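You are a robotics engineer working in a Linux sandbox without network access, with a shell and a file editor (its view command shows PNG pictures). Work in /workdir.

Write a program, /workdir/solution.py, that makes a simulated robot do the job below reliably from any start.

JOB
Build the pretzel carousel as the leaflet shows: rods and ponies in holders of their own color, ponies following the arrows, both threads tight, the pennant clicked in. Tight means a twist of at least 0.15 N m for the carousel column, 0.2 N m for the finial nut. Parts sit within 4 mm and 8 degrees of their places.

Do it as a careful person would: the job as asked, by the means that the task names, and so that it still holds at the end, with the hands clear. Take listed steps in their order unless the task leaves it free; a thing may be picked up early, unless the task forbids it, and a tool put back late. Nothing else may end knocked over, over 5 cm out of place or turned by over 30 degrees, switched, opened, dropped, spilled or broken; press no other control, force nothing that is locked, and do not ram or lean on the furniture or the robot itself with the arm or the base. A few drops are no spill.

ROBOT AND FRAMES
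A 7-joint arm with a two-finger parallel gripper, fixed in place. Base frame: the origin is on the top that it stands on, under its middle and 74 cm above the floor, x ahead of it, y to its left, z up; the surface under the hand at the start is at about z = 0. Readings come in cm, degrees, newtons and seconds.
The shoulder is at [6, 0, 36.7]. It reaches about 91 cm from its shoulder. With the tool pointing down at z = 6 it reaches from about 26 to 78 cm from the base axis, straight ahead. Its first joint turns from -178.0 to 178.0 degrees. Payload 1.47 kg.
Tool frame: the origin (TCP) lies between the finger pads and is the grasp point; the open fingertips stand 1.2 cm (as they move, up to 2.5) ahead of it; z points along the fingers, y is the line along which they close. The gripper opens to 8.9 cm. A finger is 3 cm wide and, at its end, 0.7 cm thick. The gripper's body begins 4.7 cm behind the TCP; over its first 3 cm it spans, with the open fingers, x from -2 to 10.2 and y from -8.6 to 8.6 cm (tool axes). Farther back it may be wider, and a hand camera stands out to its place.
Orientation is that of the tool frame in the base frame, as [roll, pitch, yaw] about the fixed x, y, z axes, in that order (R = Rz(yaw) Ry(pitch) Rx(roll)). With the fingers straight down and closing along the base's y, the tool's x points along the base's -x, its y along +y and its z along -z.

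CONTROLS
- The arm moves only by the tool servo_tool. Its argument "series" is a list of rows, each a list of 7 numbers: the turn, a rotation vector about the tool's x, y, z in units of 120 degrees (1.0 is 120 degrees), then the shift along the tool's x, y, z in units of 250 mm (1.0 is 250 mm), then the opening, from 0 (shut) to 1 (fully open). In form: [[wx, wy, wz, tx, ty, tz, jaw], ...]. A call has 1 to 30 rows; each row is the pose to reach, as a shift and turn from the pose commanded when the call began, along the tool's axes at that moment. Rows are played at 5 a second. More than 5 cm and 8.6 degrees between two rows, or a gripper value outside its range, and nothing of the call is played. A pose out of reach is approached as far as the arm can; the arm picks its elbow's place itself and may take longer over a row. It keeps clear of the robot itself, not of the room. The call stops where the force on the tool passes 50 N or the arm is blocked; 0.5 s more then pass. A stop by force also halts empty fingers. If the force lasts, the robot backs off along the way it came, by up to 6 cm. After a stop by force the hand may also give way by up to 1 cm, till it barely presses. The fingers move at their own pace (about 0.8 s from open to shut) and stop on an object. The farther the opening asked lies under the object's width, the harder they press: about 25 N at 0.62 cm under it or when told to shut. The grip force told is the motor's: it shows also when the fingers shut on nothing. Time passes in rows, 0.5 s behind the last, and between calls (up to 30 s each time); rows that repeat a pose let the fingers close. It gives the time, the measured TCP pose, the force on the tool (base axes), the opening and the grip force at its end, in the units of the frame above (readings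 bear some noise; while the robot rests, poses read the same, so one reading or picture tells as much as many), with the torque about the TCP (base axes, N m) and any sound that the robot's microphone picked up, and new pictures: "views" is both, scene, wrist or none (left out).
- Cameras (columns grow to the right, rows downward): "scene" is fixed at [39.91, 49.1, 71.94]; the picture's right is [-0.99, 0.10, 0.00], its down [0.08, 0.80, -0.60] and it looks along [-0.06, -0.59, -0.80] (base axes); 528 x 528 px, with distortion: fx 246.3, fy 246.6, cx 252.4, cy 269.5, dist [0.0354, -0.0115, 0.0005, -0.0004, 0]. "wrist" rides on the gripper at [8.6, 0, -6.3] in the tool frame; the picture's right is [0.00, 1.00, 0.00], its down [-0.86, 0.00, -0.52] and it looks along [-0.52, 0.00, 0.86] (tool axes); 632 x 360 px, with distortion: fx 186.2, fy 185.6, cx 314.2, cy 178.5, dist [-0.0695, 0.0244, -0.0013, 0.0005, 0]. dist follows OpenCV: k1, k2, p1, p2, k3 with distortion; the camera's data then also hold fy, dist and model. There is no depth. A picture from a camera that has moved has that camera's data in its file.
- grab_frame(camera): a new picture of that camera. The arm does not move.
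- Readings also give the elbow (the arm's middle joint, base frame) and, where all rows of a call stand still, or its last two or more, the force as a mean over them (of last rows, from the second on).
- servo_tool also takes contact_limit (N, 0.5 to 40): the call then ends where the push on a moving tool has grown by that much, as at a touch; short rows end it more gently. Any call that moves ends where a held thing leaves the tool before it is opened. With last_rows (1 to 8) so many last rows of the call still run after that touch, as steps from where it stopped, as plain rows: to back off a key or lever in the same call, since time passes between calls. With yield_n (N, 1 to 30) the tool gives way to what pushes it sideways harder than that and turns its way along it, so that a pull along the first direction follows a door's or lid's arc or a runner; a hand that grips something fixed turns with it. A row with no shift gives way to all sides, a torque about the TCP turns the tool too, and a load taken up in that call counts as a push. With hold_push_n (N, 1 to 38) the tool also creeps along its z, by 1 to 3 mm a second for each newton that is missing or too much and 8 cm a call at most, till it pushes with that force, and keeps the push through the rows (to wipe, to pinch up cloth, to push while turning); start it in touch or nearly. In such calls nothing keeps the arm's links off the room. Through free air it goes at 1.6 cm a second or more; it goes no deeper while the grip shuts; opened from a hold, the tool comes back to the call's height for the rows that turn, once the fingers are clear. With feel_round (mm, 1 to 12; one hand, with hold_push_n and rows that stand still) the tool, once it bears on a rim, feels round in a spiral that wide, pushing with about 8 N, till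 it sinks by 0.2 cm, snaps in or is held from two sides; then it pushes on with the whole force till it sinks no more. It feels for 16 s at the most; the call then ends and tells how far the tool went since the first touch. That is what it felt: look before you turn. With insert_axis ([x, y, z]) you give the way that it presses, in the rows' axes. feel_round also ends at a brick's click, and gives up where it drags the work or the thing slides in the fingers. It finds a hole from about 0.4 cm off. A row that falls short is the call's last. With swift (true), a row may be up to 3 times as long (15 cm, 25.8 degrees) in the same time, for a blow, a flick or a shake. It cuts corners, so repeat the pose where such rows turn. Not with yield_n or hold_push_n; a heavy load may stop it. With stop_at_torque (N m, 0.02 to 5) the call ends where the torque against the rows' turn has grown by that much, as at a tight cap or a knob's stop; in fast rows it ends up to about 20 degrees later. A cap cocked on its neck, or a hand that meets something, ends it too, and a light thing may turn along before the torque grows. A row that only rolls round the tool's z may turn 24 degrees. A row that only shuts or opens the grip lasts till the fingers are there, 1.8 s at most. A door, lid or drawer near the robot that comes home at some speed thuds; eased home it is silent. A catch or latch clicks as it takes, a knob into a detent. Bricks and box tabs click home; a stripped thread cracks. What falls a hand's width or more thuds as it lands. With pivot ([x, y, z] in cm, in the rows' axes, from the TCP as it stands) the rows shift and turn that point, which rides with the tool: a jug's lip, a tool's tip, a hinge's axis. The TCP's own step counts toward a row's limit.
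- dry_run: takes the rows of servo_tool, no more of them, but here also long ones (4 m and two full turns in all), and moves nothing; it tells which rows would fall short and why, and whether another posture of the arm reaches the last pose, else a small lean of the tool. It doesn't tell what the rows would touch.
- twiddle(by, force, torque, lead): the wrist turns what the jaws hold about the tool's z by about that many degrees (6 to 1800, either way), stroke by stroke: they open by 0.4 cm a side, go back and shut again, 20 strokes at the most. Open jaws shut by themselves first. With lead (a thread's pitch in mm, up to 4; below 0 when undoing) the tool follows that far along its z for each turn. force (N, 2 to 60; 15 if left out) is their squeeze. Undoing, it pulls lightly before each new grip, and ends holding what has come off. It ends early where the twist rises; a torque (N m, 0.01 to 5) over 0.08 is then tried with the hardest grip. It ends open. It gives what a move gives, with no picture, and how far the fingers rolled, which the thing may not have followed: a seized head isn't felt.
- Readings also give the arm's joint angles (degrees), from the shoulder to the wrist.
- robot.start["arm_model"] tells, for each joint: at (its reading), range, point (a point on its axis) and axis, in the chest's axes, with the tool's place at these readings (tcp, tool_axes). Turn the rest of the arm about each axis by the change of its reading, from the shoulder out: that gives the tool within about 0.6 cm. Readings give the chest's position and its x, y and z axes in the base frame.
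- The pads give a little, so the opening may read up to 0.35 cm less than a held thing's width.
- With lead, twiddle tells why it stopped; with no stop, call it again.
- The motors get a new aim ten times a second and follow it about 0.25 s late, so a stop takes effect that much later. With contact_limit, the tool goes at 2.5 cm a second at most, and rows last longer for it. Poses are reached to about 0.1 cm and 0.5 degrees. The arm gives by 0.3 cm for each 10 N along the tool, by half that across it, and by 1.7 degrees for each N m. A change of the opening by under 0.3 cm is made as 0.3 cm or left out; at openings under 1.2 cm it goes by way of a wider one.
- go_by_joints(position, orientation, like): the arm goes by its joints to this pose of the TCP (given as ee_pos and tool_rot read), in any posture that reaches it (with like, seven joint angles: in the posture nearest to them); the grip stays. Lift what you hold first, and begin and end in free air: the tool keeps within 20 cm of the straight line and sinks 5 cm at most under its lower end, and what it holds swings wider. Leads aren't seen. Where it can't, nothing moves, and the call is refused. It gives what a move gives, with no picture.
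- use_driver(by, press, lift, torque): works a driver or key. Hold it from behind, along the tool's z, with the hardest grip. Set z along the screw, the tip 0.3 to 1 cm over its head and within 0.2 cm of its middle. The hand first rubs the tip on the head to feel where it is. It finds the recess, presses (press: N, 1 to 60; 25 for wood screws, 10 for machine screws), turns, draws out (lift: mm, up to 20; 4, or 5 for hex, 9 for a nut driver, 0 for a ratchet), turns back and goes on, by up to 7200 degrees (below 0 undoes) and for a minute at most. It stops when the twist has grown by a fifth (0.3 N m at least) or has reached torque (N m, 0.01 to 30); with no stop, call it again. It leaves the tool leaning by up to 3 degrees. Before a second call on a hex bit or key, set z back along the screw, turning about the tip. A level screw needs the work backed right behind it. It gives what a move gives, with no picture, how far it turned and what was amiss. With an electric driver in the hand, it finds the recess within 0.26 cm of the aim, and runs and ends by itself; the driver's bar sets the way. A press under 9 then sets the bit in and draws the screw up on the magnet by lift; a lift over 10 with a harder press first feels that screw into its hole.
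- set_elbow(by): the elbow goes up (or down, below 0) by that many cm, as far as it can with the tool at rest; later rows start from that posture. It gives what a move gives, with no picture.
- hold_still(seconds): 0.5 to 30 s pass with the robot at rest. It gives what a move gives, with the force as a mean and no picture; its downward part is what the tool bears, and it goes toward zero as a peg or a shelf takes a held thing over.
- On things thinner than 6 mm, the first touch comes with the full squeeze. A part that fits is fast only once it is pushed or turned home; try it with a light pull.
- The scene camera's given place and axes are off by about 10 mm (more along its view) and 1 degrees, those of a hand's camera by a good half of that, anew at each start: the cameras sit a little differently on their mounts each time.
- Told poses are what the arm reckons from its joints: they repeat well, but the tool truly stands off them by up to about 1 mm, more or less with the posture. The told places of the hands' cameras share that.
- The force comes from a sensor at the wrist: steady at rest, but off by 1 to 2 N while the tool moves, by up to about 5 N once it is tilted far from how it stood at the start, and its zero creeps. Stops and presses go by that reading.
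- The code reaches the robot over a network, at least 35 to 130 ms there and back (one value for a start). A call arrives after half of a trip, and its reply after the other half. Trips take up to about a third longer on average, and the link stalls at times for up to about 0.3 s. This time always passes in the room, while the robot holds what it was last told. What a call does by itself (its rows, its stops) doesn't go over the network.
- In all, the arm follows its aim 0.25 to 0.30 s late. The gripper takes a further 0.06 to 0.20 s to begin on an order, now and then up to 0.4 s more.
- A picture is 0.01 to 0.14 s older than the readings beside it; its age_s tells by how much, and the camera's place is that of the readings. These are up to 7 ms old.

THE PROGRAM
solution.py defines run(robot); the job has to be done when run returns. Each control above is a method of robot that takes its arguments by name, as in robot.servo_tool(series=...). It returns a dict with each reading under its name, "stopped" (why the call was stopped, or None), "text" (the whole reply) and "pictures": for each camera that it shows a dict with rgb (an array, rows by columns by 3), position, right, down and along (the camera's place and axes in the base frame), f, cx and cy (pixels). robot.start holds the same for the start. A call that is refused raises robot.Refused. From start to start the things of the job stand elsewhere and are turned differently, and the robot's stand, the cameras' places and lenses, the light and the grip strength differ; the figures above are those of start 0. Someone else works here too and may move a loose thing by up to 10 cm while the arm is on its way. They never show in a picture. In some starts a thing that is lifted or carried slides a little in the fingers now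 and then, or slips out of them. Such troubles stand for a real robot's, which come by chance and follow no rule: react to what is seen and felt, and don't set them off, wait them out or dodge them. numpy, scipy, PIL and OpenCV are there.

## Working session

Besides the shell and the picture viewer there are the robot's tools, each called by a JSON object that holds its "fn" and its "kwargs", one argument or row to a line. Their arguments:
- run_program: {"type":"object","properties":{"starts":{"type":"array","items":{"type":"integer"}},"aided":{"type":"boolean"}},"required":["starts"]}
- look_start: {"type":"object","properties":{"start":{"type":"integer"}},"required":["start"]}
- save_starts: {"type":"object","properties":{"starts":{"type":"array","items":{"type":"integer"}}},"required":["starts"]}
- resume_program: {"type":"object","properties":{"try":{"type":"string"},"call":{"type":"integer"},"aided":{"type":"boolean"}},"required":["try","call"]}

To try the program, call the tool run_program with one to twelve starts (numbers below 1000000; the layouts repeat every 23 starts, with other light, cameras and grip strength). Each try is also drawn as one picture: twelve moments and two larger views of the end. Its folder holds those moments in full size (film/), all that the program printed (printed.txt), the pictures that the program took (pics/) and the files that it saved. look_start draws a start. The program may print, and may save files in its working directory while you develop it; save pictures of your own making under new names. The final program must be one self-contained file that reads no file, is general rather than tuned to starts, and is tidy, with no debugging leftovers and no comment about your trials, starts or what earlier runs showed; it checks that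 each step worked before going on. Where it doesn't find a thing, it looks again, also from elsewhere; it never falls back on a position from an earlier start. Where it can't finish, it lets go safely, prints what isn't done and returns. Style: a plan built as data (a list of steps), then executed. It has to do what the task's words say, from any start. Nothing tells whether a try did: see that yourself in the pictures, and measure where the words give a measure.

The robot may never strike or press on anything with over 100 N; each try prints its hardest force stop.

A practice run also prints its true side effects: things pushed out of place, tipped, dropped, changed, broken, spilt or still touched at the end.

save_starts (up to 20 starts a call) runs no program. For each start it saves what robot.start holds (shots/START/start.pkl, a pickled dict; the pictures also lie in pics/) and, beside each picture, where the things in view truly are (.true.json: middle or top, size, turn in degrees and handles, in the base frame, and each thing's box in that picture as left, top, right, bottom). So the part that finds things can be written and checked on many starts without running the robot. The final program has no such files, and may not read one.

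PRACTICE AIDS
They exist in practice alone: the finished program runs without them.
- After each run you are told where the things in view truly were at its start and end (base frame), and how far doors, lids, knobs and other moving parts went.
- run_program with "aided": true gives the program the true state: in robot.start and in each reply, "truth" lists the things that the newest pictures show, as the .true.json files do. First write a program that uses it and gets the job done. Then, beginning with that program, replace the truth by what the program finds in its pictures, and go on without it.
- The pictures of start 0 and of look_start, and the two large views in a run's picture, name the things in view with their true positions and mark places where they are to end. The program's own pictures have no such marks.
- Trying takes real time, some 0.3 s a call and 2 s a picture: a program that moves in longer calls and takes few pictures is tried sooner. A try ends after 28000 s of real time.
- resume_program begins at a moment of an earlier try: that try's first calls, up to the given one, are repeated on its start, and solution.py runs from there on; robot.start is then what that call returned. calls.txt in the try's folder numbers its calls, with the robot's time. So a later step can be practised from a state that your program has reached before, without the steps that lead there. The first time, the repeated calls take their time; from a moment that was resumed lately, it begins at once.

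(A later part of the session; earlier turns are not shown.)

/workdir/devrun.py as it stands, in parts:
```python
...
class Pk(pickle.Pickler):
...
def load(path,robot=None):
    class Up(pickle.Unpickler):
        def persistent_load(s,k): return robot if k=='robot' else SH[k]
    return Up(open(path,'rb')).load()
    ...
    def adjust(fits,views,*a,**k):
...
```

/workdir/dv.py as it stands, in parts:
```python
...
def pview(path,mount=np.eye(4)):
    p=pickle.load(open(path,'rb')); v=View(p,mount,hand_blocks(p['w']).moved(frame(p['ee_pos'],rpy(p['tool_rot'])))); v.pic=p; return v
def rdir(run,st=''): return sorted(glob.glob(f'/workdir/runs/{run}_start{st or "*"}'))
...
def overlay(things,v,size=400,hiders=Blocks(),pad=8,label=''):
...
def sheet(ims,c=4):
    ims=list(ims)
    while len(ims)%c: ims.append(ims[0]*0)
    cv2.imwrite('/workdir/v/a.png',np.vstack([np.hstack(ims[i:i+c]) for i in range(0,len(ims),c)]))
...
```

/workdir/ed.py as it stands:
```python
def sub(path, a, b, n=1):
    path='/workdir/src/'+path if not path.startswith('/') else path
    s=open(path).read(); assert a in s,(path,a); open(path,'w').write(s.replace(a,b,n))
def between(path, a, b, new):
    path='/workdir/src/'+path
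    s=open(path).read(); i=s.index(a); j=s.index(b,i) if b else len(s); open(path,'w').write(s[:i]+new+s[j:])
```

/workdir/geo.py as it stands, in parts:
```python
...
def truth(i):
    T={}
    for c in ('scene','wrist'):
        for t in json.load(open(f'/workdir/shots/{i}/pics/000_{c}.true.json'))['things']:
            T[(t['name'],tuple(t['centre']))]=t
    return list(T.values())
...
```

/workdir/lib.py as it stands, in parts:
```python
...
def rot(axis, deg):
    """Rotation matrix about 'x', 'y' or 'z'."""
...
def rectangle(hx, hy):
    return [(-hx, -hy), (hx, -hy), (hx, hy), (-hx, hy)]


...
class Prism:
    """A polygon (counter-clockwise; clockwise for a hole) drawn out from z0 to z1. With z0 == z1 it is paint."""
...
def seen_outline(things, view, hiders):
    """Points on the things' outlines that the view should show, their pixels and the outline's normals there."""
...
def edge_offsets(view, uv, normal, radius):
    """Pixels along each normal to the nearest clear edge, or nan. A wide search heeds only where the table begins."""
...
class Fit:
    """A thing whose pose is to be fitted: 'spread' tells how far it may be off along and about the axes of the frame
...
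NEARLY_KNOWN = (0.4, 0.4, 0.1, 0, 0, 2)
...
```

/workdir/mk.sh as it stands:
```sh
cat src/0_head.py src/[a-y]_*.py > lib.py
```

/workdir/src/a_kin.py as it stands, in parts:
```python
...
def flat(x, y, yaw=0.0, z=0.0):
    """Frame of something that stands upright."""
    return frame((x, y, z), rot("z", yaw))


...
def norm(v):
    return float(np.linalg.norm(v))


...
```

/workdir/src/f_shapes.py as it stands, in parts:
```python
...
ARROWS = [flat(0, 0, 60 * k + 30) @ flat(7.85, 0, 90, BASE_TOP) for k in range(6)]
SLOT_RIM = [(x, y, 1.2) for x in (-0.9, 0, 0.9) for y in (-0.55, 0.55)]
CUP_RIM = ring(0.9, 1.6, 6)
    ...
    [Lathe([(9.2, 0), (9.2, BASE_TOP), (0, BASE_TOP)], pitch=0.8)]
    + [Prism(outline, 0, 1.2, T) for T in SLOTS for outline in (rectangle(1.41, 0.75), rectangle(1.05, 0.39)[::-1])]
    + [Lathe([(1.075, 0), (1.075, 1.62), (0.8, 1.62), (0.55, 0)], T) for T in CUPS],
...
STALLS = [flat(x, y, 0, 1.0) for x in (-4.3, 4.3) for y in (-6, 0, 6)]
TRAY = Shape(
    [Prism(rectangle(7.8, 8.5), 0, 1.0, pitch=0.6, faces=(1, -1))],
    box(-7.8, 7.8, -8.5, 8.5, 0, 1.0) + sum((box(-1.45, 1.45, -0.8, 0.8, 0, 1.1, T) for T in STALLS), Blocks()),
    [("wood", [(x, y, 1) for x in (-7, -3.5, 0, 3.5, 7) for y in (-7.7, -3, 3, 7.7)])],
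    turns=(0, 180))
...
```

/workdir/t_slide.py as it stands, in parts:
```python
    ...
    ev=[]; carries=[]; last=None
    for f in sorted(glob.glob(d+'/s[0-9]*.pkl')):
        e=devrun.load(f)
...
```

View /workdir/v/a.png

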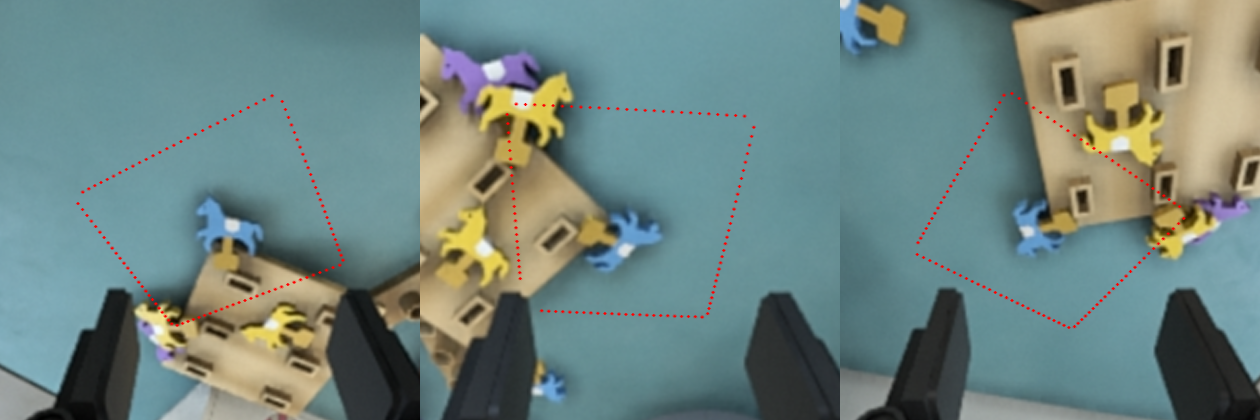

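```bash
cd /workdir && sed -n 440,727p runs/033_start1/log.txt | grep -v "^   fit.*HELD" | grep -v " pic p" | sed "s/{'contact_limit': \([0-9.]*\)}/c\1/; s/ t [0-9.]*//; s/, /,/g; s/servo //; s/ T \[[^]]*\]//; s/ q \[.*//; s/ dq3 -\?[0-9]*//; s/  */ /g; s/'mean force: \[[^]]*\]',\?//" | cut -c1-150 | awk 'NR>=108' | grep -v "^ \[\]" | head -90
```

```text
 locate base 3 conv 0.90 tilt 0 | at [43.0,7.0,2.1] err [-0.03 -0.01 0.01] tilt 0
## done: make room round the base [788s]
386 go_by dq 0 [42.99,14.19,25.31] [-180.0,0.1,120.0] F [0.4,1.1,0.2] w 5.14
387 go_by dq 1 [59.51,-12.09,28.08] [150.8,32.9,103.4] F [0.1,0.7,0.8] w 5.14
387 go_by_joints REFUSED it found no way there; nothing moved {'position': [32.1,-28.8,20.2],'like': [6.1,17.3,-60.0,125.7,-157.4,-32.5,-5.8],'orienta
387 go_by_joints REFUSED it found no way there; nothing moved {'position': [52.1,-20.3,23.4],'like': [8.5,10.9,-43.8,129.1,-117.4,-12.0,-29.8],'orient
388 go_by dq 4 [57.36,-16.32,26.25] [151.4,33.3,107.4] F [0.3,0.6,1.0] w 5.14
389 go_by dq 5 [52.09,-20.39,23.41] [157.1,30.0,112.7] F [0.9,0.5,1.2] w 5.14
390 go_by dq 1 [32.05,-28.81,20.18] [-179.9,14.6,117.2] F [0.1,1.0,0.5] w 5.14
392 c7.0 n5 d11.30 [32.19,-28.78,8.86] [-180.0,14.7,117.3] F [0.1,1.0,0.9] w 5.14
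394 c7.0 n2 d1.90 [32.16,-28.77,6.95] [-180.0,14.7,117.2] F [0.2,1.0,0.7] w 5.14
395 c3.0 n28 d2.60 [32.19,-28.76,5.97] [-180.0,14.7,117.3] F [0.4,1.1,0.9] w 5.14
 ['stopped in row 12: TOUCH']
396 c4.0 n17 d1.58 [32.19,-28.79,5.97] [-180.0,14.7,117.2] F [0.4,0.6,0.7] w 5.14
 ['stopped in row 3: TOUCH']
398 n2 d0.40 [32.09,-28.79,6.41] [-179.7,15.1,117.3] F [-0.1,1.1,0.6] w 5.14
399 c3.0 n21 d1.98 [32.1,-28.75,5.98] [-179.8,15.1,117.3] F [0.6,1.1,1.0] w 5.14
 ['stopped in row 6: TOUCH']
400 c4.0 n17 d1.59 [32.11,-28.77,5.98] [-179.8,15.1,117.3] F [0.5,0.6,0.9] w 5.14
 ['stopped in row 4: TOUCH']
401 n2 d0.41 [31.99,-28.86,6.38] [179.9,14.7,117.3] F [0.2,1.2,0.7] w 5.14
402 c3.0 n21 d1.99 [32.02,-28.84,5.98] [179.9,14.7,117.2] F [0.3,0.8,0.8] w 5.14
 ['stopped in row 7: TOUCH']
403 c4.0 n17 d1.59 [32.04,-28.86,5.98] [179.9,14.8,117.2] F [0.4,0.7,0.9] w 5.14
 ['stopped in row 3: TOUCH']
404 n2 d0.48 [32.29,-28.66,6.42] [179.9,14.7,117.3] F [0.3,0.9,0.7] w 5.14
405 c3.0 n21 d1.99 [32.27,-28.72,5.94] [179.9,14.7,117.3] F [0.3,1.0,1.0] w 5.14
 ['stopped in row 7: TOUCH']
406 n1 d0.00 [32.27,-28.72,5.93] [179.9,14.7,117.3] F [0.2,1.2,0.8] w 6.44
407 n2 d1.06 [32.15,-28.74,6.98] [179.9,14.7,117.3] F [0.3,1.1,0.7] w 6.44
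408 n13 d13.20 [32.11,-28.76,20.18] [179.9,14.8,117.2] F [0.1,1.3,0.7] w 6.44
409 n1 d0.00 [32.11,-28.75,20.16] [179.9,14.7,117.3] F [0.2,1.4,0.8] w 6.44
410 go_by dq 2 [32.17,-28.74,20.22] [179.9,14.7,117.2] F [0.1,1.1,0.6] w 6.44
 fit purple pony n61 m0.33 [ 0.1 -0.28 0.01] [ 0. -0. -0.2] | err [-0.42 -0.41] z0 1.0/0.6 tilt 17 dyaw 0.1
## seat the purple pony: the purple pony is not where it was [835s]
412 n2 d0.00 [32.18,-28.75,20.22] [179.9,14.7,117.3] F [0.3,1.2,0.7] w 6.44
 fit pony tray n35 m1.00 [-0.15 -0.01 -0.14] [ 0. -0. -0.2] 
414 go_by dq 1 [25.59,-31.2,19.9] [-179.9,0.1,-160.0] F [0.4,1.3,0.6] w 6.44
416 go_by dq 1 [36.68,-37.96,29.73] [151.5,30.5,71.0] F [-0.2,0.9,0.6] w 6.44
417 go_by dq 5 [37.35,-33.26,19.91] [-179.9,-0.2,-39.9] F [0.4,1.5,0.7] w 6.44
419 go_by dq 1 [35.46,-22.94,19.93] [179.9,0.0,60.0] F [0.4,1.3,0.6] w 6.44
 locate purple pony 3 conv 0.66 tilt 18 | at [32.7,-28.7,4.3] err [ 0.01 -0.04 -0.08] tilt 17
421 n1 d0.00 [35.46,-22.96,19.92] [180.0,0.0,59.9] F [0.4,1.5,0.5] w 6.44
422 go_by dq 3 [33.1,-28.63,20.55] [-162.7,8.2,119.4] F [-0.2,1.4,0.4] w 6.44
 fit purple pony n59 m0.85 [ 0.07 -0.06 -0.01] [ 0. -0. 0.] | err [ 0.08 -0.1 ] z0 1.4/0.6 tilt 17 dyaw -0.2
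424 c7.0 n5 d11.50 [33.21,-28.7,9.12] [-162.7,8.3,119.2] F [-0.3,1.2,0.4] w 6.44
 fit purple pony n65 m0.83 [-0.08 0.03 -0. ] [ 0. -0. 0.8] | err [ 0. -0.05] z0 1.4/0.6 tilt 17 dyaw 0.7
426 c7.0 n2 d0.51 [33.12,-28.57,8.57] [-162.7,8.3,120.5] F [-0.3,1.1,0.6] w 6.44
427 c4.0 n9 d3.00 [33.16,-28.65,5.57] [-162.7,8.4,120.5] F [-0.1,1.2,0.3] w 6.44
428 n1 d0.00 [33.18,-28.63,5.59] [-163.0,8.4,120.4] F [0.0,1.2,0.9] w 5.37
429 n4 d3.00 [33.09,-28.6,8.57] [-163.1,8.4,120.4] F [-0.1,1.1,-1.2] w 5.33
430 n12 d12.00 [33.15,-28.61,20.57] [-163.0,8.3,120.0] F [-0.1,1.2,-2.0] w 5.29
431 go_by dq 1 [31.7,-5.43,20.22] [-171.9,8.5,134.0] F [0.2,1.1,0.6] w 5.29
 ['heard: thud']
432 go_by dq 1 [35.93,9.57,19.89] [-179.8,15.2,159.4] F [0.6,1.2,0.7] w 5.29
 fit base n337 m0.80 [-0. -0.05 0. ] [-0. -0. -0.] | err [-0.03 -0.06] z0 0.0/0.0 tilt 0 dyaw 0.4
434 c7.0 n5 d9.28 [36.02,9.59,14.21] [-180.0,15.3,159.4] F [0.4,1.0,0.6] w 5.22
 ['stopped in row 3: TOUCH']
## seat the purple pony: something is in the way [878s]
435 n6 d5.63 [35.92,9.64,19.84] [-180.0,14.9,159.5] F [0.7,1.2,0.7] w 5.22
436 go_by dq 1 [35.93,9.64,19.85] [-180.0,14.9,159.5] F [0.5,1.2,0.6] w 5.22
 fit base n342 m0.72 [ 0.04 0.05 -0.01] [-0. -0. 0.] | err [ 0.01 -0. ] z0 -0.0/0.0 tilt 0 dyaw 0.4
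438 c7.0 n5 d9.30 [36.05,9.64,10.55] [-180.0,14.9,159.5] F [0.6,1.2,0.6] w 5.22
 fit base n169 m0.88 [-0.01 -0.04 -0.05] [-0. -0. -0.1] | err [ 0. -0.04] z0 -0.0/0.0 tilt 0 dyaw 0.3
440 c7.0 n2 d1.50 [36.02,9.55,9.05] [-180.0,14.9,159.5] F [0.6,0.9,0.8] w 5.22
441 c3.0 n30 d2.81 [36.05,9.64,6.28] [179.9,14.9,159.5] F [0.8,2.0,1.8] w 5.14
442 c3.0 n3 d0.19 [36.05,9.65,6.23] [-180.0,14.9,159.5] F [0.4,1.6,0.9] w 5.14
 ['stopped in row 2: TOUCH']
443 n1 d0.00 [35.96,9.66,6.23] [-180.0,14.9,159.5] F [0.6,1.1,0.8] w 6.44
444 n4 d2.83 [35.93,9.55,9.04] [-180.0,14.9,159.5] F [0.7,1.0,0.5] w 6.44
445 n11 d10.80 [35.9,9.54,19.88] [179.9,15.3,159.1] F [0.7,1.1,0.8] w 6.44
 fit purple pony n64 m0.20 [-0.07 0.11 -0.02] [-1.1 0. -0.2] | err [ 2.18 -0.75] z0 2.6/-1.7 tilt 144 dyaw -2.9
447 go_by dq 2 [34.85,2.84,20.66] [-179.9,0.0,-100.2] F [0.4,1.2,0.7] w 6.44
449 go_by dq 0 [37.61,9.61,21.79] [-179.9,-15.2,0.1] F [0.6,1.2,0.8] w 6.44
451 go_by dq 2 [30.74,13.98,20.68] [-179.9,-0.1,139.9] F [0.7,1.2,0.7] w 6.44
 locate purple pony 3 conv 0.55 tilt 40 | at [33.8,10.5,1.9] err [-0.17 -0.53 -0.28] tilt 144
453 go_by dq 0 [46.75,14.2,35.46] [173.4,-17.0,57.6] F [1.0,1.4,0.7] w 6.44
454 go_by dq 2 [42.49,7.26,20.68] [-179.8,0.1,-19.8] F [0.4,1.3,0.8] w 6.44
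456 go_by dq 0 [45.32,7.82,26.71] [-179.8,0.0,-19.8] F [0.5,1.2,0.7] w 6.44
457 go_by dq 3 [38.04,21.11,18.24] [-179.8,14.9,80.1] F [0.2,1.1,0.4] w 6.44
459 go_by dq 0 [29.12,9.59,20.7] [-179.9,0.2,179.9] F [0.7,1.4,0.9] w 6.44
 locate purple pony 6 conv 0.45 tilt 144 | at [33.8,10.5,1.9] err [ 0.23 -0.24 -0.56] tilt 144
461 go_by dq 0 [33.1,9.01,28.2] [180.0,-30.9,119.8] F [0.5,2.0,0.3] w 6.44
463 go_by dq 0 [43.14,24.69,28.18] [179.9,-31.1,100.2] F [1.1,1.7,0.6] w 6.44
465 go_by dq 4 [56.65,40.52,28.14] [-179.8,-31.0,79.8] F [1.3,1.5,0.8] w 6.44
467 go_by dq 1 [69.11,15.88,28.15] [179.9,-30.9,60.2] F [1.2,1.5,0.9] w 6.44
469 go_by dq 2 [43.52,-20.45,28.15] [179.9,-30.9,40.1] F [1.2,1.7,0.8] w 6.44
471 go_by dq 3 [22.32,-36.38,28.22] [-180.0,-31.1,-40.1] F [0.3,0.7,0.7] w 6.44
473 go_by dq 3 [40.09,-28.91,41.79] [-174.8,-34.2,-35.9] F [0.3,0.9,1.0] w 6.44
474 go_by dq 6 [29.95,-40.45,35.19] [-143.5,-38.3,-114.3] F [-0.3,0.5,0.8] w 6.44
```

```bash
cd /workdir && cp -r src /tmp/src_036
cat > e1.py <<'E'
from ed import *
sub('f_shapes.py','''SLOT_RIM = [''','''POCKET = (rectangle(1.41, 0.75), rectangle(1.05, 0.39)[::-1])
SLOT_RIM = [''')
sub('f_shapes.py','for outline in (rectangle(1.41, 0.75), rectangle(1.05, 0.39)[::-1])]','for outline in POCKET]')
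sub('f_shapes.py','''    [Prism(rectangle(7.8, 8.5), 0, 1.0, pitch=0.6, faces=(1, -1))],''','''    [Prism(rectangle(7.8, 8.5), 0, 1.0, pitch=0.6, faces=(1, -1))]
    + [Prism(outline, 0, 1.1, T) for T in STALLS for outline in POCKET],''')
E
python3 e1.py && sh mk.sh && cat > t_x.py <<'E'
from dv import *
import devrun
ims=[]
for st in ('3','2','19'):
    d=rdir('033',st)[0]; C=[]
    for f in sorted(glob.glob(d+'/s[0-9]*.pkl')):
        e=devrun.load(f); tr=[t for t in e.scene.things if t.shape is TRAY]
        if not tr: continue
        tr=tr[0]
        if len(tr.guests)<3 and norm((e.arm.T-tr.T)[:3,3])<14 and not e.arm.guests: C.append((f,e,tr))
    for f,e,tr in C[:4]:
        v=pview(f.replace('/s','/p'),e.mount); fit=Fit(tr,e.scene,NEARLY_KNOWN); T0=tr.T; adjust([fit],[v],(6,4,2.5,1.5)); print(f[-20:],fit.count,round(fit.match,2),(tr.T-T0)[:3,3])
        ims.append(overlay([tr],v,420,fit.hiders))
sheet(ims[::2][:6],3)
E
python3 t_x.py
```

```text
/033_start3/s111.pkl 113 0.63 [ 0.05  0.28 -0.18]
/033_start3/s116.pkl 125 0.7 [ 0.08  0.24 -0.13]
/033_start2/s099.pkl 153 0.84 [ 0.32 -0.11 -0.08]
/033_start2/s104.pkl 151 0.79 [ 0.31  0.06 -0.12]
/033_start2/s109.pkl 144 0.83 [ 0.38  0.01 -0.08]
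/033_start2/s114.pkl 148 0.8 [ 0.41  0.05 -0.09]
033_start19/s082.pkl 170 0.75 [ 0.02 -0.13 -0.07]
033_start19/s087.pkl 87 0.94 [ 0.04 -0.03 -0.14]
033_start19/s092.pkl 192 0.67 [ 0.16  0.04 -0.16]
033_start19/s096.pkl 130 0.73 [ 0.07  0.06 -0.11]
```

View /workdir/v/a.png

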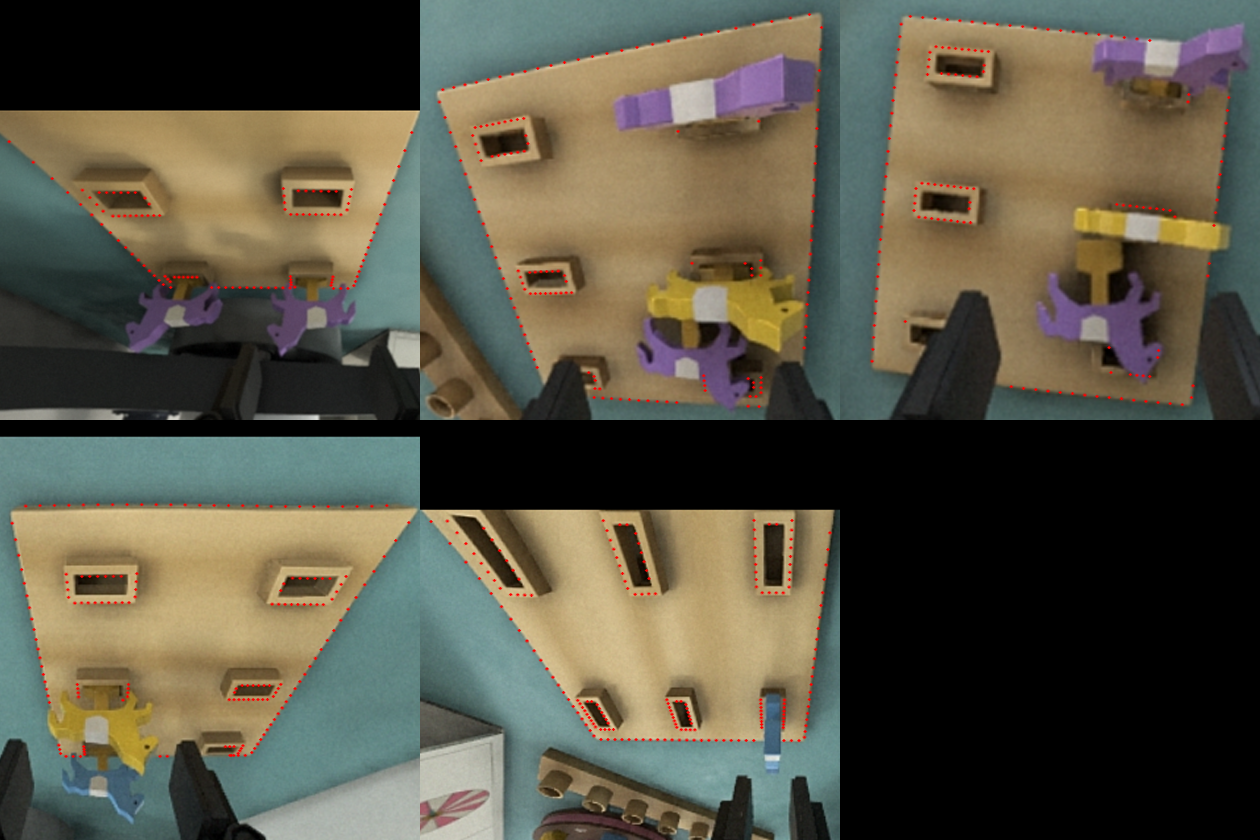

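```bash
cd /workdir && cat > t_x.py <<'E'
from dv import *
import devrun
from scipy.optimize import minimize
C=[]
for st in ('3','2','19','4','16','22'):
    d=rdir('033',st)[0]; n=0
    for f in sorted(glob.glob(d+'/s[0-9]*.pkl'))[40:]:
        e=devrun.load(f); tr=[t for t in e.scene.things if t.shape is TRAY]
        if not tr: continue
        tr=tr[0]
        if len(tr.guests)<5 and norm((e.arm.T-tr.T)[:3,3])<26 and not e.arm.guests and n<6:
            v=pview(f.replace('/s','/p'),e.mount); fit=Fit(tr,e.scene,(.5,.5,0,0,0,3)); adjust([fit],[v],(6,4,2.5,1.5))
            if fit.match>.5 and fit.count>100: C.append((e,tr,v)); n+=1
print(len(C))
def ev(p,z=0):
    hx,hy,h,rh,sx,sy,ox,oy,ix,iy=p
    TRAY.solids=[Prism(rectangle(hx,hy),0,h,pitch=.6,faces=(1,-1))]+[Prism(o,0,rh,flat(x,y,0,h)) for x in(-sx,sx) for y in(-sy,0,sy) for o in(rectangle(ox,oy),rectangle(ix,iy)[::-1])]
    R=[];Z=[]
    for e,tr,v in C:
        b=tr.local; fit=Fit(tr,e.scene,(.4,.4,z,0,0,2)); adjust([fit],[v],(2.5,1.5)); P,uv,n=seen_outline([tr],v,fit.hiders); o=edge_offsets(v,uv,n,2); R.append(np.mean(np.minimum(np.nan_to_num(o,nan=1.2)**2,1.44))); Z.append((tr.local-b)[2,3]); tr.local=b
    return np.mean(R),np.mean(Z)
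p=np.array([7.8,8.5,1,1.1,4.3,6,1.41,.75,1.05,.39]); best=ev(p)[0]; print(best,ev(p,.1))
for s in (.08,.04,.04):
    for i in range(10):
        for sg in(1,-1):
            q=p.copy(); q[i]+=sg*s; c=ev(q)[0]
            if c<best-1e-3: best,p=c,q; break
    print(p,best)
print(ev(p,.1))
E
time python3 t_x.py
```

```text
36
0.45779195501849745 (np.float64(0.34323002491049404), np.float64(-0.1126369915091878))
[7.72 8.42 1.   1.02 4.38 5.92 1.33 0.67 1.05 0.39] 0.23607827508164064
[7.72 8.42 0.96 1.02 4.34 5.96 1.33 0.67 1.05 0.39] 0.17785112160123473
[7.76 8.42 0.92 1.02 4.34 5.96 1.33 0.67 1.05 0.39] 0.11955920423289713
(np.float64(0.08092474499172432), np.float64(0.013889079494749065))
real	0m32.021s
user	0m31.101s
sys	0m0.416s
```

```bash
cd /workdir && sed -i 's/^p=np.array(\[7.8,8.5,1,1.1,4.3,6,1.41,.75,1.05,.39\])/p=np.array([7.76,8.42,.92,1.02,4.34,5.96,1.33,.67,1.05,.39])/; s/for s in (.08,.04,.04)/for s in (.04,.03,.02,.02)/' t_x.py && python3 t_x.py; python3 - <<'E'
import sys; sys.path.insert(0,'/workdir')
from dv import *
for st in range(0,23,3):
    T=geo.truth(st); P=np.array([t['centre'] for t in T if t['name'].endswith('pony')]); P=np.unique(P,axis=0)
    y=[t['yaw'] for t in T if t['name'].endswith('pony')][0]; Q=(P-P.mean(0))@rot('z',y); print(len(P),np.abs(Q).mean(0)*(1,1.5,1),P[0,2],[ (t['name'],t['size'],t['foot_top_z']) for t in T if 'board' in t['name']][:1])
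E
```

```text
36
0.11955920423289713 (np.float64(0.08092474499172432), np.float64(0.013889079494749693))
[7.76 8.46 0.88 1.02 4.34 5.96 1.33 0.67 1.05 0.39] 0.07410708589093366
[7.76 8.43 0.88 1.02 4.34 5.96 1.33 0.67 1.05 0.39] 0.0712317685180753
[7.76 8.41 0.88 1.02 4.34 5.96 1.33 0.67 1.05 0.39] 0.06907172484197693
[7.76 8.39 0.88 1.02 4.34 5.96 1.33 0.67 1.05 0.39] 0.06580042390204105
(np.float64(0.06750414005432588), np.float64(0.0014425607217849244))
6 [4.32 6.01 0.  ] 4.0 []
6 [4.31 6.   0.  ] 4.0 []
6 [4.3  6.01 0.  ] 4.0 []
6 [4.3  6.01 0.  ] 4.0 []
6 [4.31 6.01 0.  ] 4.0 []
6 [4.27 6.   0.  ] 4.0 []
6 [4.3  6.03 0.  ] 4.0 []
6 [4.3  6.01 0.  ] 4.0 []
numpy/_core/fromnumeric.py:3860: RuntimeWarning: Mean of empty slice.
  return _methods._mean(a, axis=axis, dtype=dtype,
numpy/_core/_methods.py:144: RuntimeWarning: invalid value encountered in scalar divide
  ret = ret.dtype.type(ret / rcount)
```

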